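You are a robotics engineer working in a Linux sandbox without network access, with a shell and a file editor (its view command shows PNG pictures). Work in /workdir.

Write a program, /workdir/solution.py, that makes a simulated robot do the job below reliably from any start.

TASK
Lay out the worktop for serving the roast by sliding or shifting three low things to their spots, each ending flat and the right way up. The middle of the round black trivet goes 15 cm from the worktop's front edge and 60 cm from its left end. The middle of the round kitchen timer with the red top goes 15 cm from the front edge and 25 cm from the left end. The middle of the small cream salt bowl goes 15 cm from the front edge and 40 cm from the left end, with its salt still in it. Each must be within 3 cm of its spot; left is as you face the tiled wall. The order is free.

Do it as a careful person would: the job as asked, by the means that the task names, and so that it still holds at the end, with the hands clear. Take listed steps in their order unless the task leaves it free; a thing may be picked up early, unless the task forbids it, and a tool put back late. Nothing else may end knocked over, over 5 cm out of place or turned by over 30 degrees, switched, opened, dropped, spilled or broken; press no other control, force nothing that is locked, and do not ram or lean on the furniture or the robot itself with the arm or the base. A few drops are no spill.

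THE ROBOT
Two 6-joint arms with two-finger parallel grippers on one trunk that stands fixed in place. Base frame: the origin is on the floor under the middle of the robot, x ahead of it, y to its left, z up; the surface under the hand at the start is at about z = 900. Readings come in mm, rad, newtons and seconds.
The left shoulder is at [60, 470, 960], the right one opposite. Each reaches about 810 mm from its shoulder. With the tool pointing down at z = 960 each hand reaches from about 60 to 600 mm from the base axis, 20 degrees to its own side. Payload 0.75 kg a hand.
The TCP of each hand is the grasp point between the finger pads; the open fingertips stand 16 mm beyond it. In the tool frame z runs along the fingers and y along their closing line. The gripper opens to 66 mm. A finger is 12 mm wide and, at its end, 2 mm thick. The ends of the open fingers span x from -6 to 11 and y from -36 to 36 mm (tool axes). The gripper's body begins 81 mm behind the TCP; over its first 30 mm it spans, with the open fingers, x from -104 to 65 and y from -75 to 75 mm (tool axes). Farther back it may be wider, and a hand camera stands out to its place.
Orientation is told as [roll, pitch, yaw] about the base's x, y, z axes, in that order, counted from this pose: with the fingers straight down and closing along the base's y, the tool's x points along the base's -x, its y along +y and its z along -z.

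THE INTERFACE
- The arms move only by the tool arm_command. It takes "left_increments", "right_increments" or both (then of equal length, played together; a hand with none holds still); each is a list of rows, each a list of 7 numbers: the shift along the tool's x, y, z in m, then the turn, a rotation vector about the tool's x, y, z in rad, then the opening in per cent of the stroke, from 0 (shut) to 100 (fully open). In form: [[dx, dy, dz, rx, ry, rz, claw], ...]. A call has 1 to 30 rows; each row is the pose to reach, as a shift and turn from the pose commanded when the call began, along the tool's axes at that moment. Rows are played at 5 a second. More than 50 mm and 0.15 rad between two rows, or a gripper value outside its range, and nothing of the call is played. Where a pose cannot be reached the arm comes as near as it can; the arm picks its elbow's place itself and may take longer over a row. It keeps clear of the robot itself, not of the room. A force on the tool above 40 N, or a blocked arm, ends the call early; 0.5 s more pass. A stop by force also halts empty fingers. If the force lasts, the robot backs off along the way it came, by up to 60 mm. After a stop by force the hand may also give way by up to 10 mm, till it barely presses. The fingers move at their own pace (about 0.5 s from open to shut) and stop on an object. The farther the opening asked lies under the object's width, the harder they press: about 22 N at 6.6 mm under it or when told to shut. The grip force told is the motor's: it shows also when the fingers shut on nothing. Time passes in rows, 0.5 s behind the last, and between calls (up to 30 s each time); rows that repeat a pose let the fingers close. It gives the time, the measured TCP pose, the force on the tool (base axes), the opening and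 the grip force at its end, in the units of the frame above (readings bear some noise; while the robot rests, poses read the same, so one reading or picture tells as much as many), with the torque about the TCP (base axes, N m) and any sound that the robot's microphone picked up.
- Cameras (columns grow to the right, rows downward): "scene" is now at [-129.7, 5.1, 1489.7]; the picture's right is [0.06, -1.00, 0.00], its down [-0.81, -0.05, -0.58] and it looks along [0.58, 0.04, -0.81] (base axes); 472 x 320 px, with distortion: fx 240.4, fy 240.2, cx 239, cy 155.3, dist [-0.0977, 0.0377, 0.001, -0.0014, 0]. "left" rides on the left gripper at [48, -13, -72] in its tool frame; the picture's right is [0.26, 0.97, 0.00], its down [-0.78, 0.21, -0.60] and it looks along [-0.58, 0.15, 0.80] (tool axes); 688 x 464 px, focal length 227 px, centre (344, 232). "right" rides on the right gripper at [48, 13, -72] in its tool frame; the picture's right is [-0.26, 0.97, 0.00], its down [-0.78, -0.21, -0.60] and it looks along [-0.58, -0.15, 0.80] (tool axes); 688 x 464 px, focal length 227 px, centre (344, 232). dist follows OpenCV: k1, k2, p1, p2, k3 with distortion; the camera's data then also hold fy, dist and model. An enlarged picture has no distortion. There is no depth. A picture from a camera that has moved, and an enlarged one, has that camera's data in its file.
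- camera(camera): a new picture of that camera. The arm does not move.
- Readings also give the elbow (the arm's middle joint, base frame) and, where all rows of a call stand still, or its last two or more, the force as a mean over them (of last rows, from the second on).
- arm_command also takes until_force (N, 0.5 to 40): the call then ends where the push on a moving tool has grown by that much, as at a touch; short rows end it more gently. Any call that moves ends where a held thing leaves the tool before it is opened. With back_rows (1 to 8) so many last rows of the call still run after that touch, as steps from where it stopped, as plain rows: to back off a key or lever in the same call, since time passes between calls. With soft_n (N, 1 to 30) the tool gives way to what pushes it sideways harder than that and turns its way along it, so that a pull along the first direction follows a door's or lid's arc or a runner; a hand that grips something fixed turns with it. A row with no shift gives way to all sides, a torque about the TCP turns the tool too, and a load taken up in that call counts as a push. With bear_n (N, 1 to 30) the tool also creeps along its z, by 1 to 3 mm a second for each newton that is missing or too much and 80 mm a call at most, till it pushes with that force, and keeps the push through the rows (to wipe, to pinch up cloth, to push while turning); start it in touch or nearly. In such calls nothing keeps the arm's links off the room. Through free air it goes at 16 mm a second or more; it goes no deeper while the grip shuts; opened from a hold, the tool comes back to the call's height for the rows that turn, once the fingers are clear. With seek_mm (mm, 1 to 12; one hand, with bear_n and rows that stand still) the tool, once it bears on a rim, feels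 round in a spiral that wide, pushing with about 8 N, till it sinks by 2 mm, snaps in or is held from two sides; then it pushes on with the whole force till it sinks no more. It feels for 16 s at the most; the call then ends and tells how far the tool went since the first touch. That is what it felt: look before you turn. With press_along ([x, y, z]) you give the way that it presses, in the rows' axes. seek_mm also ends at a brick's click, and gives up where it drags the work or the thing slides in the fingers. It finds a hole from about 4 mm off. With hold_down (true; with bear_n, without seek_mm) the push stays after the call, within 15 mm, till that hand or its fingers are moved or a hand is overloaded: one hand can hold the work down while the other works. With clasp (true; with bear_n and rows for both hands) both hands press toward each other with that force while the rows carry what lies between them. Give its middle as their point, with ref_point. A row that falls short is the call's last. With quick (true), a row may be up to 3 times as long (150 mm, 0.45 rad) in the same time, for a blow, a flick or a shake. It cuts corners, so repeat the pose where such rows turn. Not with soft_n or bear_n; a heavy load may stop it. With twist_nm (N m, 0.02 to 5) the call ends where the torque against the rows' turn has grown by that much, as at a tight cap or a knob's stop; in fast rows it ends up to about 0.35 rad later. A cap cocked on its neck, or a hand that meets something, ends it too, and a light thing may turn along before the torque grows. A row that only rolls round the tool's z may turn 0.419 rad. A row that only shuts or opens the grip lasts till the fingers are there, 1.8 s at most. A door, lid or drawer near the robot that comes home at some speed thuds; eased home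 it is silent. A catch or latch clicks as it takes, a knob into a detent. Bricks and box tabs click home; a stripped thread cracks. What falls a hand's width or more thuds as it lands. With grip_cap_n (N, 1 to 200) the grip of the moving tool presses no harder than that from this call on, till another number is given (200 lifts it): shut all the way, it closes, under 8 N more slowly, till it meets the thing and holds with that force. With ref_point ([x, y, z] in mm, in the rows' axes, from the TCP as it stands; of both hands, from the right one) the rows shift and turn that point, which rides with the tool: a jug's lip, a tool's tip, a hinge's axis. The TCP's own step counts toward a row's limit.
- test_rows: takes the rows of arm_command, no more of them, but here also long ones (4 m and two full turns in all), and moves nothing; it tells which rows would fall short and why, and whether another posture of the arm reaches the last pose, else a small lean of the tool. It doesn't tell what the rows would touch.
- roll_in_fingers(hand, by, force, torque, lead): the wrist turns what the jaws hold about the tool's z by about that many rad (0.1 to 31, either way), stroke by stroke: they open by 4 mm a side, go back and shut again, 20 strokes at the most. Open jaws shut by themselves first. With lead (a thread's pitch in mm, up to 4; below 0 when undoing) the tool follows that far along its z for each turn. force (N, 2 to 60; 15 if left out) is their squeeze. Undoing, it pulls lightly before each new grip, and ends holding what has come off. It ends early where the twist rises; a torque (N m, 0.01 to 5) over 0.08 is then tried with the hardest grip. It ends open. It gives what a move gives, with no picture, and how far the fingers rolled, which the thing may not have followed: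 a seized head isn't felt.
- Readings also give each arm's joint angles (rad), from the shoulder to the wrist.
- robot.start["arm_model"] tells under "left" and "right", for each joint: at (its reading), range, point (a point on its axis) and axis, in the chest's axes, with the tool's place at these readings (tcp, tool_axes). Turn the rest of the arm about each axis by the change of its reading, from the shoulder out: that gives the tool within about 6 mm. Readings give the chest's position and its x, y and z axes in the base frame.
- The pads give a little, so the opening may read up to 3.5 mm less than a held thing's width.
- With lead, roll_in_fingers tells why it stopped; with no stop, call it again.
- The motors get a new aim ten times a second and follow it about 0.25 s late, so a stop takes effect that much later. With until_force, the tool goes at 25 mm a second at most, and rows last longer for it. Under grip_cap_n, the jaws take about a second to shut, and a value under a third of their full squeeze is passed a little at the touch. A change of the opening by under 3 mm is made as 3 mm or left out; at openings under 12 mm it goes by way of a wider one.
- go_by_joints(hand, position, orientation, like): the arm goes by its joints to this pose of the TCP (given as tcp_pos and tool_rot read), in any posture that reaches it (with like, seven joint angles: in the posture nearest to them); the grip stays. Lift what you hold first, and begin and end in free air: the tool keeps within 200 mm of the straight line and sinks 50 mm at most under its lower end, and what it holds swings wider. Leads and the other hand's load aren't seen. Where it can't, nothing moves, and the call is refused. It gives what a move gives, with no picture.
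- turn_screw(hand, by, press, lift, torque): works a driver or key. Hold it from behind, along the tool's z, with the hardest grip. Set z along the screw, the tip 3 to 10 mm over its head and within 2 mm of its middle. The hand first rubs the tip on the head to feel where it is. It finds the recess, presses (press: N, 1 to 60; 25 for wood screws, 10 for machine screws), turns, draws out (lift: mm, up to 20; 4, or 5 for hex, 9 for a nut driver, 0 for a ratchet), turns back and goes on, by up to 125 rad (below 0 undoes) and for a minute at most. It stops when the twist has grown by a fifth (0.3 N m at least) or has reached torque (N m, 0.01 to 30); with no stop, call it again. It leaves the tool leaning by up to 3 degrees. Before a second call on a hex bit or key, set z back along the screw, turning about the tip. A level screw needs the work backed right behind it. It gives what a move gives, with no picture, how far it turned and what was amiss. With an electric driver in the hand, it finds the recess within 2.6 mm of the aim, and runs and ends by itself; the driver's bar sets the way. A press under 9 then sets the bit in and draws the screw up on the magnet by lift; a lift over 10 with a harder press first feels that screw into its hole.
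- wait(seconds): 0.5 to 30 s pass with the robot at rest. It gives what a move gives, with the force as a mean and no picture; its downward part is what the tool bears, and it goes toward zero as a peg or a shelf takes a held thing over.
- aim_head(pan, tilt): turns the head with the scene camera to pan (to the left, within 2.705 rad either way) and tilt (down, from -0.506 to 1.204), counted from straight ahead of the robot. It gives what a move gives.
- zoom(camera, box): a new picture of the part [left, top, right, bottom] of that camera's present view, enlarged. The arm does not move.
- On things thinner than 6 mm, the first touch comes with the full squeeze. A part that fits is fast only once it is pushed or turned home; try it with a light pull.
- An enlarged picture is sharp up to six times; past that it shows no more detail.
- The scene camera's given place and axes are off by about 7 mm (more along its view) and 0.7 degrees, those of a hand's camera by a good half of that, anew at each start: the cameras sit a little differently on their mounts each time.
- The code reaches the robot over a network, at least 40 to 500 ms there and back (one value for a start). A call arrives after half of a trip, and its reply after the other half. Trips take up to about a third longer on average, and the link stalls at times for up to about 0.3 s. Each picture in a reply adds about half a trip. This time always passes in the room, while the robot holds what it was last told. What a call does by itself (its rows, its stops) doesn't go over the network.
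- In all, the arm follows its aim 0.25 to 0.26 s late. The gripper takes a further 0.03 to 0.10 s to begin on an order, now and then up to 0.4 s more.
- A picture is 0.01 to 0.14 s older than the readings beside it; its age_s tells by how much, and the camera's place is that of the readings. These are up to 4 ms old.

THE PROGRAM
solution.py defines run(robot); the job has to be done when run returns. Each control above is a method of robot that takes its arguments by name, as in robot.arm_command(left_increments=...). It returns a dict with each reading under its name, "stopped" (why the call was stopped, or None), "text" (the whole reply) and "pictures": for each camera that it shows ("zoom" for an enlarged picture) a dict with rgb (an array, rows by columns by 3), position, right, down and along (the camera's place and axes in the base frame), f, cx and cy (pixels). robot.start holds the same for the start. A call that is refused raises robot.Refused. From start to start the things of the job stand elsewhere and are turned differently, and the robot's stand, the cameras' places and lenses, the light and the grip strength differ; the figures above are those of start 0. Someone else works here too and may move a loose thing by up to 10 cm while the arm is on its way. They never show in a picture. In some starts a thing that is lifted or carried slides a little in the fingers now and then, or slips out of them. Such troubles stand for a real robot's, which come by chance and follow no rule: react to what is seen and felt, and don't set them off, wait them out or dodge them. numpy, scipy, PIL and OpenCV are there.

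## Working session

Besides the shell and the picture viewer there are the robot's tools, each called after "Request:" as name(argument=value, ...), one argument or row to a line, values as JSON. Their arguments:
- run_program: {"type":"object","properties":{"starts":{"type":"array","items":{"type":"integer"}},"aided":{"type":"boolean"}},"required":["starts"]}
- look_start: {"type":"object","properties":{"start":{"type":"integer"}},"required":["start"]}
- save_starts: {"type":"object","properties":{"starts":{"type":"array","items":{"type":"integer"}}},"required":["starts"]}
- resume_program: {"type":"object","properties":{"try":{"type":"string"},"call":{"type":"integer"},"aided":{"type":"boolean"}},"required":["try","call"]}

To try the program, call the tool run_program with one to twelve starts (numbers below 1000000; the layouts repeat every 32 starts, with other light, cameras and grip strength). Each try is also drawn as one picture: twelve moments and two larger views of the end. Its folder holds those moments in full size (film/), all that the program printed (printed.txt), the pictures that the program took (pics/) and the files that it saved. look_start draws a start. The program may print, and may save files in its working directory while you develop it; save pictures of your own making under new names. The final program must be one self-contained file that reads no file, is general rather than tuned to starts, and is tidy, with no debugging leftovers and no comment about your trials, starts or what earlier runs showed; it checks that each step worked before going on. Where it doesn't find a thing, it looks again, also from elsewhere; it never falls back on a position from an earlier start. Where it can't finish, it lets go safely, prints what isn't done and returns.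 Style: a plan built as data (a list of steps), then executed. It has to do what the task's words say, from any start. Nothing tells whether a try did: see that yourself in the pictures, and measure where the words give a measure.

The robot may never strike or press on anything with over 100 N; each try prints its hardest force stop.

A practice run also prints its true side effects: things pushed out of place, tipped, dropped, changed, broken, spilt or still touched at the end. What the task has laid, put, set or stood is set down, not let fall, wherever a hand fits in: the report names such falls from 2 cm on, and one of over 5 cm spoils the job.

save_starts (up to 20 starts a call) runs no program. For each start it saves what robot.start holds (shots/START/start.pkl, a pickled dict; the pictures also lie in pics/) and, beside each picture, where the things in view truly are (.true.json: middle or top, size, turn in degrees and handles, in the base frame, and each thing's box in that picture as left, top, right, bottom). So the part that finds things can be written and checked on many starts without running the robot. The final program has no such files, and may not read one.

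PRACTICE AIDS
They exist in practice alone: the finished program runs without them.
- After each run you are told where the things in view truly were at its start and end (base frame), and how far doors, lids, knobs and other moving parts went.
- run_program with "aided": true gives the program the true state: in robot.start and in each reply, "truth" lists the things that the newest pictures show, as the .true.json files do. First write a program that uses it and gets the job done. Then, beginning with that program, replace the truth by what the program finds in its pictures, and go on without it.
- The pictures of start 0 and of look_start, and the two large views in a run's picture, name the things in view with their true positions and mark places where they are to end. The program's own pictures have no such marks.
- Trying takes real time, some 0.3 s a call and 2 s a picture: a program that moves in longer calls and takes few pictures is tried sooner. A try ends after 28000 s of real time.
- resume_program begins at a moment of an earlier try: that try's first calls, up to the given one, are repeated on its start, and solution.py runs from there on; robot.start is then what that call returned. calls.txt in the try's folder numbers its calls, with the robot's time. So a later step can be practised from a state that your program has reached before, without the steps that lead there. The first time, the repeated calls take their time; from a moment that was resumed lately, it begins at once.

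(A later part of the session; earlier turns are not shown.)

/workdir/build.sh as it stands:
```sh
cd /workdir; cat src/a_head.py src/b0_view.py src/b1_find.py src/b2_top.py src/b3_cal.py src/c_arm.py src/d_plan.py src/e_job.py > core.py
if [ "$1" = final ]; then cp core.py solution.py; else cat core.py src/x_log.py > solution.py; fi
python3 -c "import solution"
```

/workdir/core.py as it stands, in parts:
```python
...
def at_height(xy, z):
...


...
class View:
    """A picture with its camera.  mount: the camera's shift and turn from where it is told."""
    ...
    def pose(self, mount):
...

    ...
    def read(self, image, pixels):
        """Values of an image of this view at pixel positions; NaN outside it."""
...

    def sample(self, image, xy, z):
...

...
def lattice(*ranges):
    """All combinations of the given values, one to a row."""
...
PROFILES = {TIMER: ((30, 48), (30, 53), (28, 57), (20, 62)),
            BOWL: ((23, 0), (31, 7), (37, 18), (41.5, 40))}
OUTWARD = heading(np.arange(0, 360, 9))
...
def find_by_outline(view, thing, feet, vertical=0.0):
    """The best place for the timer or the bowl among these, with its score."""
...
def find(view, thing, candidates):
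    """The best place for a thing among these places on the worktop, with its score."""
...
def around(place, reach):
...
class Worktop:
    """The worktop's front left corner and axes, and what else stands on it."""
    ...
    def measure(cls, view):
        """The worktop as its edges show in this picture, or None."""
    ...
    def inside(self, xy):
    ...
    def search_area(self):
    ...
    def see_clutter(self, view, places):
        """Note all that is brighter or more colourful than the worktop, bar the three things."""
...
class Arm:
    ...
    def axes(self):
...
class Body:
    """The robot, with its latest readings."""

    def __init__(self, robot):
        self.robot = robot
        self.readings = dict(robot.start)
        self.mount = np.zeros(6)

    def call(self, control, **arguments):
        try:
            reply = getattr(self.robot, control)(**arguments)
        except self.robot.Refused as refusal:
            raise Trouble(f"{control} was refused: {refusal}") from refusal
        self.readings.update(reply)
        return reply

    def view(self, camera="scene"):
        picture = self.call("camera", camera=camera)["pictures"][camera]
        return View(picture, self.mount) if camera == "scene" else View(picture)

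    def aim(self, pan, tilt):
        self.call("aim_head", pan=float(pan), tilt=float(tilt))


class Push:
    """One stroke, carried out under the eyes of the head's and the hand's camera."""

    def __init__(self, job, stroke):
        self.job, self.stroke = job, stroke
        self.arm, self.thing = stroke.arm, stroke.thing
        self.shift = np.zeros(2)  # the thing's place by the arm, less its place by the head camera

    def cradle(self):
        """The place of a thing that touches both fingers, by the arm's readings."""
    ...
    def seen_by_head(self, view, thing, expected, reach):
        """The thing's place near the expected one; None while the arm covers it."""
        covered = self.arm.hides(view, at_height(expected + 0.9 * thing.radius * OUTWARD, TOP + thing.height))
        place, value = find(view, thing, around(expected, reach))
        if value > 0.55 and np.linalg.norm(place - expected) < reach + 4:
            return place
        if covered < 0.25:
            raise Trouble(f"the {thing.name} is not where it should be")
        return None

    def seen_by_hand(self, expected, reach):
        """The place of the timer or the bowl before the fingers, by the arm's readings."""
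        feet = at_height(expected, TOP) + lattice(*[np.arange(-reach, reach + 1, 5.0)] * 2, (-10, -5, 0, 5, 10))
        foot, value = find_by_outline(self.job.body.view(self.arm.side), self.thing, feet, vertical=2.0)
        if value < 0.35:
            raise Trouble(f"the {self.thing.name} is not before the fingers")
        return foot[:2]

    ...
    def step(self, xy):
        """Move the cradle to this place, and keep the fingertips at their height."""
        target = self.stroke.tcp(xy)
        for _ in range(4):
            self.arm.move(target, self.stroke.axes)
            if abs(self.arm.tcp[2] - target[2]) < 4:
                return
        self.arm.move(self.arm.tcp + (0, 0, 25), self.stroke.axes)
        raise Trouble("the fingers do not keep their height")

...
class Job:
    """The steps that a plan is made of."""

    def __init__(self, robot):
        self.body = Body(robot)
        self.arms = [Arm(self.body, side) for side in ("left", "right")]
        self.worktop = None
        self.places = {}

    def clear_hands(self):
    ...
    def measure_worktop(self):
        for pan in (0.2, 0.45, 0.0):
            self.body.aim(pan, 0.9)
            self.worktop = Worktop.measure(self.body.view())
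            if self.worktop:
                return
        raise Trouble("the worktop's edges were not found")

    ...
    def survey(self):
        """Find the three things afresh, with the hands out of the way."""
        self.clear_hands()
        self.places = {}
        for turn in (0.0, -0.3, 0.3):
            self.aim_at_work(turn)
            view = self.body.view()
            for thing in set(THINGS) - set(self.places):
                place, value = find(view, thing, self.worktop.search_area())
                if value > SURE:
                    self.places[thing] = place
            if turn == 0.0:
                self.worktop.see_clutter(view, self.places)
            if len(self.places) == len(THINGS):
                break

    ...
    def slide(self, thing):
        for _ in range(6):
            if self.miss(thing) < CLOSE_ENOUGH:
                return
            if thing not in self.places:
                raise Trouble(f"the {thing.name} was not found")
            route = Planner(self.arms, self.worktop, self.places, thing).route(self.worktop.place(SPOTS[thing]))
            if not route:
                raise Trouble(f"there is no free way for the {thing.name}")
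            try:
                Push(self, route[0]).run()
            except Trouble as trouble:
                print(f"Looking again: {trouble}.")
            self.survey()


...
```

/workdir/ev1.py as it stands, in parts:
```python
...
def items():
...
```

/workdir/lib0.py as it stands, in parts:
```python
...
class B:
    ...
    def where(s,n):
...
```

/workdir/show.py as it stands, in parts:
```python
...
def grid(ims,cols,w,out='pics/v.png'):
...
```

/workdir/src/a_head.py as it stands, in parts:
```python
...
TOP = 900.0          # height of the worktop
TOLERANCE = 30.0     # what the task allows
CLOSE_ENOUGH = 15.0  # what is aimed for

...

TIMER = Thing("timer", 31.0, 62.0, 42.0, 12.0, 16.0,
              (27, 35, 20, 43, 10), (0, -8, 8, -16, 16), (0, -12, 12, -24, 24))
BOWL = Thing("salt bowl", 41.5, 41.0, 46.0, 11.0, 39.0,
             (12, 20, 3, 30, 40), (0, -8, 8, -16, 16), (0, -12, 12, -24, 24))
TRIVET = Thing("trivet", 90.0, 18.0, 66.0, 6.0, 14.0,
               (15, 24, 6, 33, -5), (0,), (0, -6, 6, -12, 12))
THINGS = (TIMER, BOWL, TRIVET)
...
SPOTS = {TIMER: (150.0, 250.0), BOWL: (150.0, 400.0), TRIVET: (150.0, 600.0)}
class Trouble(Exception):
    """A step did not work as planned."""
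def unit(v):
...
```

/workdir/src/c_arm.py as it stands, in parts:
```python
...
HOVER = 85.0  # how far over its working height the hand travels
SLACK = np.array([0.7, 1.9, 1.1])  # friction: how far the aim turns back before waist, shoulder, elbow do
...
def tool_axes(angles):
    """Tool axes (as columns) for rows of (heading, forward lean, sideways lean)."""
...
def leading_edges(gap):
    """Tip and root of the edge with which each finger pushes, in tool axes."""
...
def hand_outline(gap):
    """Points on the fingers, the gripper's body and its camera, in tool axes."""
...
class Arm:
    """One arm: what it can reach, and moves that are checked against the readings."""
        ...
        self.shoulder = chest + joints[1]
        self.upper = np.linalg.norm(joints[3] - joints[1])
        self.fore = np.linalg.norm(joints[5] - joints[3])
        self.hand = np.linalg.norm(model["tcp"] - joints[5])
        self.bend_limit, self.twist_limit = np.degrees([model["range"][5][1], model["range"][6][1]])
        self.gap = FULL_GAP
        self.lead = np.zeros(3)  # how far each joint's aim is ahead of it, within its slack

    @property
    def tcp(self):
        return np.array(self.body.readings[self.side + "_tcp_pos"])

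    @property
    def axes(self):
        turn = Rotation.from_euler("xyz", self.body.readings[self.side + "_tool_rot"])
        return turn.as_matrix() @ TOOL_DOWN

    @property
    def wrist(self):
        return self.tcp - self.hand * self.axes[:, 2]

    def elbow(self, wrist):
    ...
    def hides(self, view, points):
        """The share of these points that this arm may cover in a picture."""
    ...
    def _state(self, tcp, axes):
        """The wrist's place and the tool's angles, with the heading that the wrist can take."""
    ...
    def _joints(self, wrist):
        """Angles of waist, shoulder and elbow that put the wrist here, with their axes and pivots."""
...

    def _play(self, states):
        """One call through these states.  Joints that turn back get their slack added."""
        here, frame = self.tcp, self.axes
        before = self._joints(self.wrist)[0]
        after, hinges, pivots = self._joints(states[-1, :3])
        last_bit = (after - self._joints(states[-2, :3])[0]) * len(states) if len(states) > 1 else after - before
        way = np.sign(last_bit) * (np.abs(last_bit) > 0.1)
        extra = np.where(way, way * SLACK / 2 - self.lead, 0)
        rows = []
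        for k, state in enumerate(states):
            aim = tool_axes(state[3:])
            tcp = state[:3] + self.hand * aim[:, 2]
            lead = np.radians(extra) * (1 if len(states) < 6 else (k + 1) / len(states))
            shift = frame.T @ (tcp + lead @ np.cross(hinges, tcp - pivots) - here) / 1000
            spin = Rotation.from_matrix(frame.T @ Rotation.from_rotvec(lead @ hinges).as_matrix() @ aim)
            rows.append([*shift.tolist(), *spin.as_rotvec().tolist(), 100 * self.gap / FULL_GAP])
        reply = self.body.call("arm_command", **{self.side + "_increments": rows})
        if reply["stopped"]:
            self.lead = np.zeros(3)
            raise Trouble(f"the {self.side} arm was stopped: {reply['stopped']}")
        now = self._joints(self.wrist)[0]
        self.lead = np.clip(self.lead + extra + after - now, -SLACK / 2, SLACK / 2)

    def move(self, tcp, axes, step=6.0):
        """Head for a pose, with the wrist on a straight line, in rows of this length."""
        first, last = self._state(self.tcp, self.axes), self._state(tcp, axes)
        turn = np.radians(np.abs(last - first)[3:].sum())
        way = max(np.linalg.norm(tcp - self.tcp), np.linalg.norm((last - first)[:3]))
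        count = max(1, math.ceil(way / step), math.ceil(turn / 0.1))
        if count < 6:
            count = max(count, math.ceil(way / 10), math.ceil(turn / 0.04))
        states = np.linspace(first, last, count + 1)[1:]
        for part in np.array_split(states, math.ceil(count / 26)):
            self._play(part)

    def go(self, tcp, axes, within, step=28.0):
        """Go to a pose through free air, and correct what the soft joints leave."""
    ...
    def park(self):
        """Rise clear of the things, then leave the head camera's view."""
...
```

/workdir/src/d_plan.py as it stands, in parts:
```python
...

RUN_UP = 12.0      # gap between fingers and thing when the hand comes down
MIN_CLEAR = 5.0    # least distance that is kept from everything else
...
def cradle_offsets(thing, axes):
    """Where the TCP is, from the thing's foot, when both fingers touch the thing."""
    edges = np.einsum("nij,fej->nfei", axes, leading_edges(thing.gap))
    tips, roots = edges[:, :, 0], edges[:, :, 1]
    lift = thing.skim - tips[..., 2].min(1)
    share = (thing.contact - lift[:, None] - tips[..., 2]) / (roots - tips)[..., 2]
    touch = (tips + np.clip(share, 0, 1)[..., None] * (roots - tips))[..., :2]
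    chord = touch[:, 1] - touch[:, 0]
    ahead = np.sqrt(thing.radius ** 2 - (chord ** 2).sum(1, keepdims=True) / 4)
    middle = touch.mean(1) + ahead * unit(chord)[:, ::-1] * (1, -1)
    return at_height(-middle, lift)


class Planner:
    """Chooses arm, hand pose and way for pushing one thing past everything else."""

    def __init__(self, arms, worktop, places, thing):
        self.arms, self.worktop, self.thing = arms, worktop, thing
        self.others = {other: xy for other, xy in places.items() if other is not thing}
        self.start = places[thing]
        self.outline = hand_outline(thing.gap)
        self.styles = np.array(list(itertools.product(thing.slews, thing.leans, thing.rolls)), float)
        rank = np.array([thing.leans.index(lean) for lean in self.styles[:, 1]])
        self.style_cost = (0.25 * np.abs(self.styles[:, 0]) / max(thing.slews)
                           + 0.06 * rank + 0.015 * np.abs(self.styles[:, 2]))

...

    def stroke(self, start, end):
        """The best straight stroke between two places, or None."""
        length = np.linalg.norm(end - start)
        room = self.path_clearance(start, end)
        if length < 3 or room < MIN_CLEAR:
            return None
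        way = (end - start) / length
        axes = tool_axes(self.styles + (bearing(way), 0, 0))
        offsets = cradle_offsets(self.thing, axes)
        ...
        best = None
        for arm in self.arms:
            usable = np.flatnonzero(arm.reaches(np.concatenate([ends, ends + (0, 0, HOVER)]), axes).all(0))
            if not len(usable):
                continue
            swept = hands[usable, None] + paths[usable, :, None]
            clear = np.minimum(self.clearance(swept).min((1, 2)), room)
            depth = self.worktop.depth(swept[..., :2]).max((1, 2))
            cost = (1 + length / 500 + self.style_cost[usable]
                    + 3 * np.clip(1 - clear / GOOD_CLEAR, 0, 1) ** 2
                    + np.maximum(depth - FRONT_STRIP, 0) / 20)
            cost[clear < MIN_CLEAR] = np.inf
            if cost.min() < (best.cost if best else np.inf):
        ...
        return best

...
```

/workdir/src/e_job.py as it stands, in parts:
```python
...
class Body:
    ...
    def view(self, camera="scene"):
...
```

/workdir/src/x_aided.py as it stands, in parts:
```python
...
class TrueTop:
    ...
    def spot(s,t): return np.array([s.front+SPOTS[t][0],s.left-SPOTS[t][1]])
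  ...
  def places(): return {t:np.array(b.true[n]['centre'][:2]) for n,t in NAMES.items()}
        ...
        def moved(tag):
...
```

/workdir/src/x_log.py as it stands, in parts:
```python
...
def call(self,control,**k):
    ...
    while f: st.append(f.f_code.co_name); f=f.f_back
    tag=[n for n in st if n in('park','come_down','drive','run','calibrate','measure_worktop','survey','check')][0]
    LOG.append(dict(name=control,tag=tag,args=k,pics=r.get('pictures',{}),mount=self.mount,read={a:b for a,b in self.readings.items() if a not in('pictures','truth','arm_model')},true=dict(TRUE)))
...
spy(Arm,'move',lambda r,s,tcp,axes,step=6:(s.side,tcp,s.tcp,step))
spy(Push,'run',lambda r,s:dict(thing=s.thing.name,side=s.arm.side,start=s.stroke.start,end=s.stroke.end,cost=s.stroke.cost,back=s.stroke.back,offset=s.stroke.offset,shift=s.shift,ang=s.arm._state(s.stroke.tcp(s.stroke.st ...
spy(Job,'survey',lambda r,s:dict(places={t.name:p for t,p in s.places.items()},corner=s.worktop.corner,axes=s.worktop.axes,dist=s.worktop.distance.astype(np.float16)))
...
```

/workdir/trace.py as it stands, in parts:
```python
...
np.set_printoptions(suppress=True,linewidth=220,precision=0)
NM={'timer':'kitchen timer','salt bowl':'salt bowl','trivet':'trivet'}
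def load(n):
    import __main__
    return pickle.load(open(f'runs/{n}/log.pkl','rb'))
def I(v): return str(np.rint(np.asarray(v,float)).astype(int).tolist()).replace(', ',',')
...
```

```bash
cd /workdir; cat > ev4.py <<'E'
from trace import *; from show import *
ims=[]
for s in (1,3,10,12):
    L,N=load(f'008_start{s}')
    for e in L:
        if e['tag']=='calibrate' and e['pics']:
            if e['name']=='camera':
                p=e['pics']['scene']; ims.append(lab((255*(p['rgb']/255.)**0.6).astype(np.uint8),str(s)))
grid(ims,3,520)
E
python3 ev4.py
```

```text
(no output)
```

View /workdir/pics/v.png

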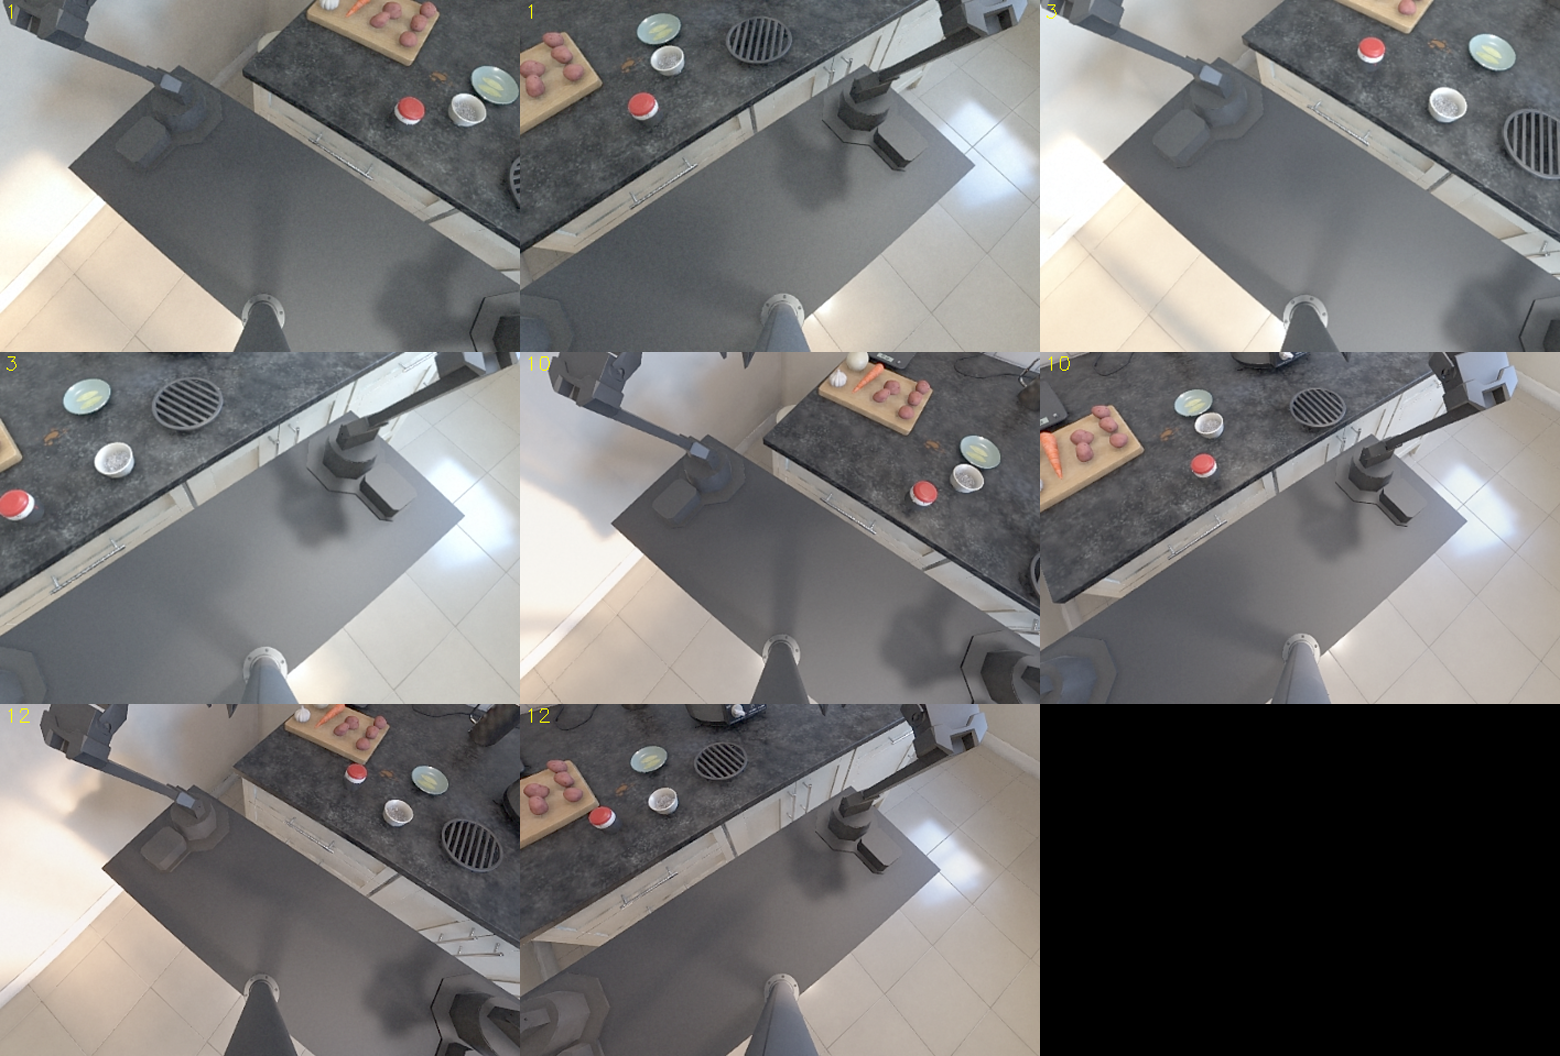

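```bash
cd /workdir; cat > calfit.py <<'E'
import sys,glob
from trace import *; from show import *
np.set_printoptions(precision=2)
DZ=833.
def edges(view,deck):
    rear,front,half=deck; out=[]
    ahead,left=np.eye(2)
    for k,(anchor,along,inward,span) in enumerate([((rear,0),left,ahead,np.arange(-580,581,10.)),((front,0),left,-ahead,np.arange(-380,381,10.)),((0,half),ahead,-left,np.arange(-220,60,5.)),((0,-half),ahead,left,np.arange(-220,60,5.))]):
        line=np.array(anchor)+span[:,None]*along
        shifts=np.arange(-30,30.1,.5)
        pts=line[:,None]+shifts[:,None]*inward
        # linear light difference
        st=view.sample(view.lightness,pts-3*inward,DZ)-view.sample(view.lightness,pts+3*inward,DZ)
        deep=view.sample(view.lightness,pts-3*inward,DZ)-np.max([view.sample(view.lightness,pts+d*inward,DZ) for d in(3,10,20)],0)
        ok=np.isfinite(deep).all(1); deep=np.nan_to_num(deep)
        j=deep.argmax(1); ok&=deep.max(1)>0.15
        p=pts[np.arange(len(j)),j][ok]
        # refine on linear light: half-way crossing
        g=view.rgb.mean(2); d=np.arange(-7,7.1,.5)
        prof=view.sample(g,p[:,None]+d[:,None]*inward,DZ); w=np.nan_to_num(-np.diff(prof,axis=1)).clip(0)**2
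        c=(w*(d[1:]-.25)).sum(1)/(w.sum(1)+1e-9)
        out.append(p+c[:,None]*inward)
    return out
def cast(view,pts,mount,z):
    local=(pts-view.position)@view.axes.T
    pos,ax=view.pose(mount); ray=local@ax
    return (pos+ray*((z-pos[2])/ray[:,2])[:,None])[:,:2]
HT={'timer':953.,'salt bowl':928.,'trivet':916.}
D=[]
for f in sorted(glob.glob('runs/*/log.pkl')):
    n=f.split('/')[1]
    if int(n[:3])<8: continue
    L,N=load(n)
    if not L[0]['true'] and not L[-1]['true']: continue
    vs=[View(e['pics']['scene']) for e in L if e['tag']=='calibrate' and e['name']=='camera']
    E=[(v,edges(v,(-240,180,612))) for v in vs]
    T=[]
    for x in N:
        if x[0]=='find' and x[3][1]>5000 and x[3][2][1]>.8:
            e=L[x[1]-1]; nm=x[3][0]
            T.append((View(e['pics']['scene'],e['mount']),at_height(x[3][2][0],HT[nm])[None],np.array(e['true'][NM[nm]]['centre'][:2]),nm))
    seen=set(); T2=[]
    for t in T:
        key=tuple(np.round(t[2]/8))
        if key not in seen: seen.add(key); T2.append(t)
    D.append((n,E,T2))
def deckres(E,m,deck):
    rear,front,half,z=deck; r=[]
    for v,es in E:
        for k,p in enumerate(es):
            if len(p):
                q=cast(v,at_height(p,DZ),m,z)
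                r.append([q[:,0]-rear,q[:,0]-front,q[:,1]-half,q[:,1]+half][k])
    return r
PR=np.array([4,4,6,.45,.45,.45])
def thingres(T,m,hb): return np.array([cast(v,p,m,p[0,2]+hb[list(HT).index(nm)])[0]-t for v,p,t,nm in T])
def res(x):
    r=[]
    for i,(n,E,T) in enumerate(D):
        m=x[7+6*i:13+6*i]
        r+=[np.concatenate(deckres(E,m,x[:4]))/2,m/PR,thingres(T,m,x[4:7]).ravel()/1.]
    return np.concatenate(r+[x[4:7]/10])
if __name__=='__main__':
    x0=np.r_[-240,180,612,833,0,0,0,np.zeros(6*len(D))]
    o=optimize.least_squares(res,x0,loss='soft_l1'); o=optimize.least_squares(res,o.x,loss='cauchy'); x=o.x
    print('deck',x[:4],'height bias',x[4:7])
    for i,(n,E,T) in enumerate(D):
        m=x[7+6*i:13+6*i]; r=deckres(E,m,x[:4])
        m2=optimize.least_squares(lambda m:np.r_[np.concatenate(deckres(E,m,x[:4]))/2,m/PR],np.zeros(6),loss='soft_l1').x
        print(n,m,m2,'edges',[(len(a),round(float(np.median(a)),1)) for a in r])
        print('    things raw',np.abs(thingres(T,np.zeros(6),np.zeros(3))).max(0),'joint',np.abs(thingres(T,m,x[4:7])).max(0),'deck only',np.abs(thingres(T,m2,x[4:7])).max(0),len(T))
E
python3 calfit.py
```

```text
deck [-156.56 -155.99   39.1  1467.87] height bias [14.06 11.78 11.54]
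008_start1 [ 0.   -0.67  5.7  -0.48  0.06 -0.32] [-0.   -0.68  5.74 -0.    0.   -0.  ] edges [(57, -0.0), (77, 0.0), (56, 0.0), (57, -0.0), (77, 0.0), (56, -0.0)]
    things raw [4.17 3.38] joint [0.85 4.23] deck only [10.86  6.55] 8
008_start10 [-0.09 -0.65  5.91 -1.27 -0.51 -0.29] [-0.09 -0.66  5.84 -0.   -0.    0.  ] edges [(60, 0.1), (77, 0.0), (56, 0.0), (62, -0.0), (77, -0.0), (56, 0.1)]
    things raw [10.64 14.82] joint [1.05 1.06] deck only [22.35 18.99] 11
008_start12 [ 0.05 -0.73  5.83  0.04 -0.25 -0.  ] [ 0.06 -0.73  5.81  0.    0.   -0.  ] edges [(60, -0.0), (77, -0.0), (56, -0.0), (62, 0.0), (77, 0.0), (56, -0.0)]
    things raw [22.15 21.12] joint [4.87 2.55] deck only [6.09 7.23] 9
008_start3 [ 0.02 -0.82  5.7   0.08  0.34  0.28] [ 0.02 -0.83  5.72 -0.   -0.    0.  ] edges [(58, -0.0), (77, 0.0), (56, 0.1), (57, -0.0), (77, -0.0), (56, 0.0)]
    things raw [16.35 10.19] joint [0.38 0.89] deck only [3.65 5.23] 10
```

```bash
cd /workdir; sed -i 's/r.append(\[q\[:,0\]-rear,q\[:,0\]-front,q\[:,1\]-half,q\[:,1\]+half\]\[k\])/r.append([q[:,0]-rear,q[:,0]-front,q[:,1]-half,q[:,1]+half][k]*(v.position[2]-DZ)\/(v.pose(m)[0][2]-z))/' calfit.py; python3 calfit.py
```

```text
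deck [-239.07  169.27  589.99  852.44] height bias [5.63 2.44 2.46]
008_start1 [ 3.09 -0.96  0.38  0.    0.07 -0.27] [ 3.27 -0.41  0.5  -0.04  0.07 -0.27] edges [(57, -0.2), (77, 0.0), (56, -0.1), (57, 0.0), (77, 0.2), (56, 0.0)]
    things raw [4.17 3.38] joint [0.83 2.2 ] deck only [0.76 2.27] 8
008_start10 [ 1.55 -8.31 11.12 -0.22 -0.49 -0.28] [ 2.12 -8.09 11.05 -0.23 -0.47 -0.31] edges [(60, -0.1), (77, -0.2), (56, 0.0), (62, 0.2), (77, 0.1), (56, 0.0)]
    things raw [10.64 14.82] joint [1.97 1.69] deck only [2.25 1.78] 11
008_start12 [ 1.25 -2.24 10.03  0.61 -0.26  0.26] [ 1.25 -2.01 10.05  0.59 -0.26  0.26] edges [(60, 0.1), (77, -0.2), (56, 0.1), (62, 0.1), (77, -0.0), (56, -0.0)]
    things raw [22.15 21.12] joint [4.76 1.93] deck only [4.81 1.95] 9
008_start3 [-8.26  2.79  8.65  0.26 -0.28  0.22] [-7.88  2.77  8.58  0.26 -0.26  0.21] edges [(58, 0.0), (77, 0.0), (56, 0.1), (57, -0.1), (77, 0.0), (56, 0.1)]
    things raw [16.35 10.19] joint [0.56 1.01] deck only [0.55 1.08] 10
```

```bash
cd /workdir; python3 - <<'E'
from trace import *
for n,nm,a,b in(('008_start1','kitchen timer',8,16),('008_start12','trivet',196,206)):
    L,N=load(n)
    for i in range(a,b):
        e=L[i]; print(i,e['name'],e['read']['time'],I(e['read']['right_tcp_pos']),I(e['true'][nm]['centre']))
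E
python3 trace.py 008_start10 0 | sed -n '/^#0/,/^#1/p' | cut -c1-130 | tail -32; head -c 600 runs/008_start10/printed.txt
```

```text
8 aim_head 15.0 [260,-523,1113] [340,-12,917]
9 camera 15.0 [260,-523,1113] [340,-12,917]
10 arm_command 21.5 [320,-60,997] [342,-9,917]
11 arm_command 22.6 [323,-58,999] [373,57,917]
12 arm_command 23.8 [324,-59,1013] [373,57,917]
13 camera 23.8 [324,-59,1013] [373,57,917]
14 arm_command 29.5 [260,-524,1101] [373,57,917]
15 aim_head 30.7 [260,-525,1102] [373,57,917]
196 aim_head 246.6 [264,-526,1102] [477,-257,909]
197 camera 246.6 [264,-526,1102] [477,-257,909]
198 arm_command 253.0 [501,-374,992] [477,-257,909]
199 arm_command 254.3 [501,-367,994] [477,-257,909]
200 arm_command 255.5 [502,-371,1004] [477,-257,909]
201 camera 255.5 [502,-371,1004] [477,-257,909]
202 arm_command 257.8 [501,-368,983] [477,-257,909]
203 camera 257.8 [501,-368,983] [436,-293,909]
204 arm_command 259.9 [503,-366,1007] [436,-293,909]
205 arm_command 264.9 [257,-523,1111] [436,-293,909]
       scene true [309,-61,917] seen-true [-8,9] 0.96 
  27 come_ n2 tcp [315,-107,932] err [1,-2,-2] rot [8,-43,73] F [2,2,7] 
       scene true [309,-61,917] seen-true [-8,9] 0.95 
  29 come_ n2 tcp [315,-105,925] err [0,0,3] rot [8,-43,73] F [2,-4,14] 
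       scene true [309,-61,917] seen-true [-8,10] 0.94 
  31 drive n2 tcp [319,-98,924] err [2,0,2] rot [7,-43,74] F [-11,-16,10] 
  32 drive n2 tcp [322,-89,924] err [1,1,3] rot [8,-43,73] F [-11,-18,9] 
  33 drive n2 tcp [326,-80,924] err [1,1,3] rot [8,-43,73] F [-12,-20,11] 
       scene true [318,-40,917] seen-true [-8,11] 0.96 
       right true [318,-40,917] seen-true [20,16] 0.66 dz 14
  36 drive n3 tcp [331,-65,924] err [1,0,2] rot [8,-43,74] F [-12,-22,13] 
       scene true [323,-24,917] seen-true [-8,10] 0.95 
       right true [323,-24,917] seen-true [21,15] 0.65 dz 13
  39 drive n3 tcp [337,-48,924] err [2,1,2] rot [8,-43,73] F [-11,-23,15] 
       scene true [330,-7,917] seen-true [-9,12] 0.94 
       right true [330,-7,917] seen-true [17,-3] 0.51 dz 8
  42 drive n3 tcp [343,-32,924] err [2,1,2] rot [8,-43,73] F [-12,-23,13] 
       scene true [336,10,917] seen-true [-8,12] 0.95 
       right true [336,10,917] seen-true [19,-1] 0.57 dz 10
  45 drive n3 tcp [349,-15,924] err [1,2,2] rot [8,-43,73] F [-11,-19,11] 
       scene true [341,26,917] seen-true [-8,12] 0.94 
       right true [341,26,917] seen-true [20,4] 0.64 dz 11
  48 drive n3 tcp [354,4,923] err [2,3,2] rot [7,-44,74] F [-10,-20,11] 
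       scene true [347,46,917] seen-true [-8,12] 0.95 
       right true [347,46,917] seen-true [17,-3] 0.52 dz 8
  51 drive n3 tcp [359,21,923] err [1,2,1] rot [8,-43,73] F [-10,-19,12] 
       scene true [352,63,917] seen-true [-8,12] 0.94 
       right true [352,63,917] seen-true [17,-3] 0.54 dz 7
  54 drive n3 tcp [365,38,923] err [2,2,1] rot [8,-43,73] F [-11,-21,11] 
       scene true [359,81,917] seen-true [-10,13] 0.94 
  56 run n4 tcp [356,22,924] err [-3,5,-4] rot [8,-43,73] F [12,18,2] 
#1 calls 62-83 timer right [351,95]->[368,155] ang [74,35,-8] back 17 off [-13,-34,24] shift [34,5] cost 1.31 true [359,81]->[371,
Looking again: the timer is not where it should be.
Looking again: the right arm did not get where it was sent.
Looking again: the timer is not where it should be.
Looking again: the timer is not where it should be.
Looking again: the right arm was stopped: stopped in row 3 (right hand): the force on the tool passed its limit at 47 N (the readings are from after the stop); the commanded pose is now the measured one.
Looking again: the right arm was stopped: stopped in row 3 (right hand): the force on the tool passed its limit at 52 N (the readings are from after the stop); the commanded pose i
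```

```bash
cd /workdir; python3 trace.py 008_start3 3 | sed -n '/^#3/,/^#4/p' | cut -c1-130 | tail -27; grep -n -B3 -A12 until_force src/x_aided.py | head -50; grep -n "until_force" -r runs/007_start2/solution.py
```

```text
  150 drive n2 tcp [426,-316,921] err [2,0,1] rot [-1,-15,97] F [-10,-7,4] 
  151 drive n2 tcp [426,-308,921] err [2,1,1] rot [-1,-15,97] F [-12,-7,4] 
       scene true [402,-213,909] seen-true [10,-10] 0.96 
  153 drive n3 tcp [426,-293,921] err [2,-1,1] rot [0,-15,97] F [-10,-8,5] 
       scene true [403,-201,909] seen-true [11,-10] 0.95 
  155 drive n3 tcp [425,-276,921] err [1,1,1] rot [0,-15,97] F [-12,-9,4] 
       scene true [405,-184,909] seen-true [10,-10] 0.95 
  157 drive n3 tcp [425,-258,922] err [3,2,2] rot [0,-15,97] F [-11,-9,4] 
       scene true [408,-167,909] seen-true [10,-9] 0.94 
  159 drive n3 tcp [426,-240,922] err [4,2,2] rot [-1,-15,97] F [-11,-10,4] 
       scene true [410,-149,909] seen-true [11,-9] 0.94 
  161 drive n3 tcp [427,-224,922] err [5,1,2] rot [-1,-15,97] F [-12,-12,4] 
       scene true [413,-132,909] seen-true [12,-9] 0.94 
  163 drive n3 tcp [426,-206,922] err [5,2,3] rot [-1,-15,96] F [-12,-12,2] 
       scene true [413,-115,909] seen-true [12,-8] 0.94 
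  165 drive n3 tcp [425,-191,922] err [5,0,2] rot [-1,-15,96] F [-9,-12,5] 
       scene true [413,-99,909] seen-true [11,-8] 0.94 
  167 drive n3 tcp [423,-174,922] err [3,1,3] rot [-1,-15,97] F [-9,-12,3] 
       scene true [409,-82,909] seen-true [12,-7] 0.94 
  169 drive n3 tcp [420,-156,923] err [3,3,3] rot [0,-15,97] F [-10,-12,1] 
       scene true [406,-63,909] seen-true [11,-7] 0.94 
  171 drive n3 tcp [417,-136,923] err [3,4,3] rot [-1,-15,97] F [-9,-14,1] 
       scene true [404,-44,909] seen-true [11,-6] 0.95 
  173 drive n2 tcp [416,-122,923] err [3,5,3] rot [-1,-16,97] F [-11,-15,4] 
       scene true [403,-29,909] seen-true [11,-6] 0.95 
  175 run n4 tcp [417,-132,922] err [-1,7,-6] rot [1,-16,96] F [13,11,-3] 
#4 calls 180-203 trivet left [413,-33]->[419,-73] ang [-81,15,0] back 14 off [-14,93,20] shift [-8,4] cost 2.78 true [402,-28]->[4
58-        if moved('hover'): continue
59-        b.tag='down'; a.go(s.tcp(s.start,RUN_UP,14),s.axes,within=8,step=15)
60-        if moved('low'): continue
61:        b.tag='touch'; st=a.move(s.tcp(s.start,RUN_UP,-t.skim-16),s.axes,step=2.5,until_force=5)
62-        dz=a.tcp[2]-s.tcp(s.start,0,-t.skim)[2]
63-        msg+=f' touch{dz:.1f}{"" if st else "?"}'
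64-        dz=float(np.clip(dz,-8,8))
65-        b.tag='push'; L=np.linalg.norm(s.end-s.start); zs=[]
66-        for d in [-RUN_UP,-8,0]+list(np.linspace(0,L,2+int(L/25))[1:]):
67-            st=a.move(s.tcp(s.start+d*s.way,0,dz),s.axes,step=8); zs.append(round(a.tcp[2]-s.tcp(s.start,0,dz)[2]))
68-            if st: msg+=' STOP '+st; break
69-        Q=look('end '+t.name); b.call('camera',camera=a.side)
70-        e=Q[t]-(a.tcp-s.offset)[:2]
71-        print(msg,'z',zs[:7],'rel',round(e@s.way),round(e@[-s.way[1],s.way[0]]),'err',Q[t]-s.end)
72-        b.tag='back'; a.move(s.tcp(s.end,20,8),s.axes,step=10); a.park()
73-  finally:
370:        b.tag='touch'; st=a.move(s.tcp(s.start,RUN_UP,-t.skim-16),s.axes,step=2.5,until_force=5)
```

```bash
cd /workdir; cat > src/b3_cal.py <<'E'
# ------------------------------------------------- calibrating the head camera

DECK_HEIGHT = 852.0
# The edges of the robot's own deck: a point, the way inward, and the stretch that is looked at.
DECK_EDGES = (((-239.0, 0.0), (1, 0), np.arange(-560, 561, 10.0)),
              ((169.3, 0.0), (-1, 0), np.arange(-370, 371, 10.0)),
              ((-80.0, 590.0), (0, -1), np.arange(-135, 136, 5.0)),
              ((-80.0, -590.0), (0, 1), np.arange(-135, 136, 5.0)))
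MOUNT_PLAY = np.array([4.0, 4.0, 6.0, 0.45, 0.45, 0.45])


def deck_edge(view, line, inward):
    """Where the dark deck ends in a picture, near the points of this line."""
    near = line[:, None] + np.arange(-30, 30.1, 0.5)[:, None] * inward
    outside, *inside = (view.sample(view.lightness, near + d * inward, DECK_HEIGHT) for d in (-3, 3, 10, 20))
    contrast = outside - np.max(inside, 0)
    clear = contrast.max(1) > 0.15
    rough = near[clear, contrast[clear].argmax(1)]
    shifts = np.arange(-7, 7.1, 0.5)
    profile = view.sample(view.rgb.mean(2), rough[:, None] + shifts[:, None] * inward, DECK_HEIGHT)
    weights = np.nan_to_num(-np.diff(profile)).clip(0) ** 2 + 1e-9
    return rough + (weights @ (shifts[1:] - 0.25) / weights.sum(1))[:, None] * inward


def calibrate_mount(views):
    """The camera's true seat on its mount: the one that puts the deck's edges where they are."""
    sightings = []
    for view, (anchor, inward, span) in itertools.product(views, DECK_EDGES):
        points = deck_edge(view, anchor + span[:, None] * inward[::-1], np.array(inward))
        rays = (at_height(points, DECK_HEIGHT) - view.position) @ view.axes.T
        sightings.append((view, rays, anchor, inward))

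    def misfit(mount):
        errors = [mount / MOUNT_PLAY]
        for view, rays, anchor, inward in sightings:
            position, axes = view.pose(mount)
            rays = rays @ axes
            points = position + rays * (DECK_HEIGHT - position[2]) / rays[:, 2:]
            errors.append((points[:, :2] - anchor) @ inward / 2)
        return np.concatenate(errors)

    rough = optimize.least_squares(misfit, np.zeros(6), loss="soft_l1").x
    return optimize.least_squares(misfit, rough, loss="cauchy").x


E
python3 - <<'E'
def sub(p,a,b):
    s=open(p).read(); assert s.count(a)==1,(p,a,s.count(a)); open(p,'w').write(s.replace(a,b))
p='src/a_head.py'
sub(p,'CLOSE_ENOUGH = 15.0','CLOSE_ENOUGH = 16.0')
sub(p,'42.0, 12.0, 16.0','42.0, 9.0, 16.0')
sub(p,'46.0, 11.0, 39.0','46.0, 9.0, 39.0')
sub(p,'66.0, 6.0, 14.0','66.0, 5.0, 14.0')
sub(p,'(15, 24, 6, 33, -5)','(15, 6, 24, -5, 33)')
p='src/c_arm.py'
sub(p,'''    @property
    def wrist(self):''','''    @property
    def upward_force(self):
        return self.body.readings[self.side + "_wrist_force"][2]

    @property
    def wrist(self):''')
sub(p,'''    def _play(self, states):
        """One call through these states.  Joints that turn back get their slack added."""''','''    def _play(self, states, **options):
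        """One call through these states; tells why it stopped.  Joints that turn back get their slack added."""''')
sub(p,'''        reply = self.body.call("arm_command", **{self.side + "_increments": rows})
        if reply["stopped"]:
            self.lead = np.zeros(3)
            raise Trouble(f"the {self.side} arm was stopped: {reply['stopped']}")
        now = self._joints(self.wrist)[0]
        self.lead = np.clip(self.lead + extra + after - now, -SLACK / 2, SLACK / 2)
''','''        stopped = self.body.call("arm_command", **{self.side + "_increments": rows}, **options)["stopped"]
        now = self._joints(self.wrist)[0]
        lead = np.clip(self.lead + extra + after - now, -SLACK / 2, SLACK / 2)
        self.lead = np.zeros(3) if stopped else np.where((now - before) * way > 0.15, way * SLACK / 2, lead)
        return stopped
''')
sub(p,'''            self._play(part)
''','''            if self._play(part):
                raise Trouble(f"the {self.side} arm met with resistance")

    def touch_down(self, depth):
        """Sink slowly till the fingertips touch something, and tell the TCP's height there."""
        sink = np.arange(2, depth, 2.0)[:, None] * (0, 0, -1, 0, 0, 0)
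        if not self._play(self._state(self.tcp, self.axes) + sink, until_force=5):
            raise Trouble("the fingers did not find the worktop")
        return self.tcp[2]
''')
p='src/d_plan.py'
sub(p,'RUN_UP = 12.0 ','RUN_UP = 15.0 ')
sub(p,'''    lift = thing.skim - tips[..., 2].min(1)
''','''    lift = thing.skim - (axes[:, 2] @ hand_outline(thing.gap).T).min(1)
''')
sub(p,'''    def __init__(self, arms, worktop, places, thing):
        self.arms, self.worktop, self.thing = arms, worktop, thing
''','''    def __init__(self, arms, worktop, places, thing, failures):
        self.arms, self.worktop, self.thing, self.failures = arms, worktop, thing, failures
''')
sub(p,'''    def stroke(self, start, end):''','''    def doubt(self, arm, start, axes):
        """Extra cost of hand poses like those that have failed at this place."""
        cost = np.zeros(len(axes))
        for failed in self.failures:
            if failed.arm is arm and np.linalg.norm(failed.start - start) < 15:
                cost += np.exp(-np.linalg.norm(axes - failed.axes, axis=(1, 2)) / 0.5)
        return cost

    def stroke(self, start, end):''')
sub(p,'''self.style_cost[usable]
''','''self.style_cost[usable] + self.doubt(arm, start, axes[usable])
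''')
E
cat > src/e_job.py <<'E'
# -------------------------------------------------------------------- pushing

SURE = 0.7     # score from which a thing counts as found, upright, in a free search
LIKELY = 0.55  # the same where it is expected
DESCENT = (62.0, 48.0, 36.0, 24.0, 12.0)
PACE = 16.0       # length of one step of a push
SAG = 6.0         # how far the fingertips hang under their reading, unless it has been felt
MAX_SHIFT = 24.0  # how far the arm's readings and the head camera may disagree


class Body:
    """The robot, with its latest readings."""

    def __init__(self, robot):
        self.robot = robot
        self.readings = dict(robot.start)
        self.mount = np.zeros(6)

    def call(self, control, **arguments):
        try:
            reply = getattr(self.robot, control)(**arguments)
        except self.robot.Refused as refusal:
            raise Trouble(f"{control} was refused: {refusal}") from refusal
        self.readings.update(reply)
        return reply

    def view(self, camera="scene"):
        picture = self.call("camera", camera=camera)["pictures"][camera]
        return View(picture, self.mount) if camera == "scene" else View(picture)

    def aim(self, pan, tilt):
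        self.call("aim_head", pan=float(pan), tilt=float(tilt))


class Push:
    """One stroke, carried out under the eyes of the head's and the hand's camera."""

    def __init__(self, job, stroke):
        self.job, self.stroke = job, stroke
        self.arm, self.thing = stroke.arm, stroke.thing
        self.shift = np.zeros(2)  # a place by the arm's readings, less that place by the head camera
        self.sag = SAG
        self.lift = 0.0           # extra height, taken where the fingertips graze the worktop
        self.free_force = 0.0     # upward force that the joints' friction alone shows

    def target(self, middle, back=0.0, up=0.0):
        return self.stroke.tcp(middle + self.shift, back, up + self.sag + self.lift)

    def cradle(self):
        """The place of a thing that touches both fingers."""
        return (self.arm.tcp - self.stroke.offset)[:2] - self.shift

    def seen_by_head(self, view, thing, expected, reach):
        """The thing's place near the expected one; None while the arm covers it."""
        place, value = find(view, thing, around(expected, reach))
        if value > LIKELY and np.linalg.norm(place - expected) < reach + 4:
            return place
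        rim = at_height(expected + 0.9 * thing.radius * OUTWARD, TOP + thing.height)
        if self.arm.hides(view, rim) < 0.25:
            raise Trouble(f"the {thing.name} is not where it should be")
        return None

    def seen_by_hand(self, expected):
        """How far the hand's camera sees the timer or the bowl from this place, with a score."""
        feet = at_height(expected, TOP) + lattice(*[np.arange(-20, 21, 5.0)] * 2, np.arange(-5, 16, 5.0))
        foot, value = find_by_outline(self.job.body.view(self.arm.side), self.thing, feet, vertical=2.0)
        return foot[:2] - expected, value

    def watch(self, expected, reach):
        """Make sure that all things are where they should be; tell where the head sees the pushed one."""
        view = self.job.body.view()
        for other, place in self.job.places.items():
            if other is not self.thing:
                self.seen_by_head(view, other, place, 8)
        seen = self.seen_by_head(view, self.thing, expected, reach)
        if seen is None and self.thing in PROFILES:
            error, value = self.seen_by_hand(expected + self.shift)
            if value < 0.35 or np.linalg.norm(error) > 40:
                raise Trouble(f"the {self.thing.name} is not before the fingers")
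        return seen

    def hover(self):
        stroke = self.stroke
        self.arm.gap = self.thing.gap
        self.arm.go(self.target(stroke.start, stroke.back, HOVER), stroke.axes, within=8.0)
        if self.thing in PROFILES:
            error, value = self.seen_by_hand(stroke.start)
            if value > LIKELY and np.linalg.norm(error) < MAX_SHIFT:
                self.shift = 0.7 * error
        self.watch(stroke.start, 8)

    def come_down(self):
        stroke = self.stroke
        for up in DESCENT:
            self.arm.go(self.target(stroke.start, stroke.back, up), stroke.axes, within=5.0, step=6.0)
            self.free_force = max(self.free_force, self.arm.upward_force)
            self.watch(stroke.start, 8)
        tips = self.arm.tcp + leading_edges(self.thing.gap)[:, 0] @ stroke.axes.T
        if self.thing is TRIVET and self.job.worktop.inside(tips[:, :2]).min() > 15:
            self.sag = self.arm.touch_down(36.0) - stroke.tcp(stroke.start, up=-self.thing.skim)[2]
            if self.sag > 17:
                raise Trouble("something is under the fingers")
        self.step(stroke.start - stroke.back * stroke.way)

    def step(self, middle):
        """Move the cradle to this place, and keep the fingertips just over the worktop."""
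        for _ in range(5):
            self.arm.move(self.target(middle), self.stroke.axes)
            if self.arm.upward_force > self.free_force + 4 and self.lift < 6:
                self.lift += 3.0
            elif abs(self.arm.tcp[2] - self.target(middle)[2]) < 0.6 * self.thing.skim:
                return
        self.arm.move(self.arm.tcp + (0, 0, 20), self.stroke.axes)
        raise Trouble("the fingers do not keep their height")

    def drive(self):
        start, way = self.stroke.start, self.stroke.way
        aside = np.array([-way[1], way[0]])
        length = np.linalg.norm(self.stroke.end - start)
        stalls = 0
        while stalls < 4:
            here = self.cradle()
            done, off = (here - start) @ way, (here - start) @ aside
            if done > length - 2:
                return
            ahead = min(PACE if done > 0 else PACE / 2, 2 + 0.7 * (length - done))
            self.step(here + ahead * way - np.clip(off, -0.4 * ahead, 0.4 * ahead) * aside)
            seen = self.watch(self.cradle(), 20) if (self.cradle() - start) @ way > 0 else None
            if seen is not None and ((seen - start) @ way > 4 or (self.cradle() - seen) @ way > 0):
                self.shift = self.shift + (self.cradle() - seen)
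            if np.linalg.norm(self.shift) > MAX_SHIFT:
                raise Trouble(f"the {self.thing.name} has left the fingers")
            stalls += (self.cradle() - here) @ way < 0.25 * ahead
        raise Trouble(f"the {self.thing.name} does not get any farther")

    def run(self):
        self.hover()
        self.come_down()
        try:
            self.drive()
        finally:
            clear = self.arm.tcp - at_height((self.stroke.back + 4) * self.stroke.way, -6.0)
            self.arm.move(clear, self.stroke.axes)


# -------------------------------------------------------------------- the job

class Job:
    """The steps that a plan is made of."""

    def __init__(self, robot):
        self.body = Body(robot)
        self.arms = [Arm(self.body, side) for side in ("left", "right")]
        self.worktop = None
        self.places = {}
        self.failures = []

    def clear_hands(self):
        for arm in self.arms:
            arm.park()

    def calibrate(self):
        views = []
        for pan in (-0.65, 0.65):
            self.body.aim(pan, 1.18)
            views.append(self.body.view())
        self.body.mount = calibrate_mount(views)

    def measure_worktop(self):
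        """Look at the edges till two pictures agree."""
        found = []
        for pan, tilt in ((0.45, 0.9), (0.2, 0.9), (0.0, 1.0), (0.65, 1.0), (0.3, 0.75), (0.3, 1.1)):
            self.body.aim(pan, tilt)
            new = Worktop.measure(self.body.view())
            for old in found if new else ():
                if all(np.linalg.norm(new.place(spot) - old.place(spot)) < 6 for spot in SPOTS.values()):
                    self.worktop = Worktop((new.corner + old.corner) / 2, -unit(new.axes[1] + old.axes[1]))
                    return
            found += [new] if new else []
        raise Trouble("the worktop's edges were not found")

    def head_view(self, turn=0.0):
        middle = self.worktop.place((150, 560))
        self.body.aim(math.atan2(middle[1], middle[0] + 130) + turn, 0.88)
        return self.body.view()

    def missing(self):
        return [thing for thing in THINGS if thing not in self.places]

    def survey(self):
        """Find the three things afresh, with the hands out of the way."""
        self.places = {}
        self.clear_hands()
        for turn in (0.0, -0.3, 0.3):
            view = self.head_view(turn)
            for thing in self.missing():
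                place, value = find(view, thing, self.worktop.search_area())
                if value > SURE:
                    self.places[thing] = place
            if not self.missing():
                break
        for arm in self.arms:
            if self.missing():
                self.look_from_above(arm)
        if turn:
            view = self.head_view()
        self.worktop.see_clutter(view, self.places)

    def look_from_above(self, arm):
        """Seek missing things with a hand's camera, and let the head confirm what it finds."""
        lookout = at_height(self.worktop.place((110, 380 if arm.side == "left" else 680)), TOP + 230)
        arm.go(lookout, tool_axes((0, -10, 0)), within=30.0)
        above = self.body.view(arm.side)
        arm.park()
        view = self.head_view()
        for thing in self.missing():
            hint, score = find(above, thing, self.worktop.search_area())
            place, value = find(view, thing, around(hint, 40))
            if min(score, value) > 0.45:
                self.places[thing] = place

    def miss(self, thing):
        """How far the thing was last seen from its spot."""
        if thing not in self.places:
            return math.inf
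        return np.linalg.norm(self.places[thing] - self.worktop.place(SPOTS[thing]))

    def slide(self, thing):
        """Push the thing stroke by stroke, till it is seen on its spot."""
        for _ in range(6):
            if self.missing():
                self.survey()
            if thing not in self.places:
                raise Trouble(f"the {thing.name} was not found")
            if self.miss(thing) < CLOSE_ENOUGH:
                return
            planner = Planner(self.arms, self.worktop, self.places, thing, self.failures)
            route = planner.route(self.worktop.place(SPOTS[thing]))
            if not route:
                raise Trouble(f"there is no free way for the {thing.name}")
            try:
                Push(self, route[0]).run()
            except Trouble as trouble:
                print(f"Looking again: {trouble}.")
                self.failures.append(route[0])
            self.survey()

    def report(self):
        for thing in THINGS:
            if thing not in self.places:
                print(f"Not done: the {thing.name} is not seen standing on its spot.")
            else:
                verdict = "Done" if self.miss(thing) < TOLERANCE - 5 else "Not done"
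                print(f"{verdict}: the {thing.name} is {self.miss(thing):.0f} mm from its spot.")


@dataclass(frozen=True)
class Step:
    action: object
    arguments: tuple = ()
    vital: bool = True  # without it the later steps make no sense


def build_plan():
    """The things go from left to right.  Later rounds take up what was blocked or has been moved."""
    preparation = [Step(action) for action in (Job.clear_hands, Job.calibrate, Job.measure_worktop, Job.survey)]
    one_round = [Step(Job.slide, (thing,), vital=False) for thing in THINGS]
    return preparation + 3 * one_round + [Step(Job.clear_hands)]


def run(robot):
    job = Job(robot)
    for step in build_plan():
        try:
            step.action(job, *step.arguments)
        except Trouble as trouble:
            print(f"Could not {step.action.__name__.replace('_', ' ')}: {trouble}.")
            if step.vital:
                break
    job.report()
E
sed -i "s/if n in('park','come_down'/if n in('park','hover','come_down'/; s/shift=s.shift,/shift=s.shift,sag=s.sag,lift=s.lift,free=s.free_force,/" src/x_log.py
sed -i "s/cost {d\['cost'\]:.2f}\"/cost {d['cost']:.2f} sag {d.get('sag',0):.0f}+{d.get('lift',0):.0f}\"/" trace.py
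sh build.sh; python3 - <<'E'
from trace import *
np.set_printoptions(precision=2)
for s in (1,3,10,12):
    L,N=load(f'008_start{s}')
    vs=[View(e['pics']['scene']) for e in L if e['tag']=='calibrate' and e['name']=='camera']
    m=calibrate_mount(vs); e=[e for e in L if e['tag']=='measure_worktop' and e['name']=='camera'][0]
    w=Worktop.measure(View(e['pics']['scene'],m)); print(s,m,w.corner,w.axes[1]*1000)
E
```

```text
1 [ 3.15 -0.82  0.9   0.    0.06 -0.28] [234.6  398.36] [   -0.19 -1000.  ]
3 [-8.43  3.09  9.13  0.24 -0.29  0.22] [235.45 548.75] [   -0.73 -1000.  ]
10 [ 2.25 -8.37 11.65 -0.2  -0.46 -0.31] [234.56 398.27] [   -0.4 -1000. ]
12 [ 1.59 -1.83 10.5   0.59 -0.23  0.26] [284.86 498.57] [    0.28 -1000.  ]
```

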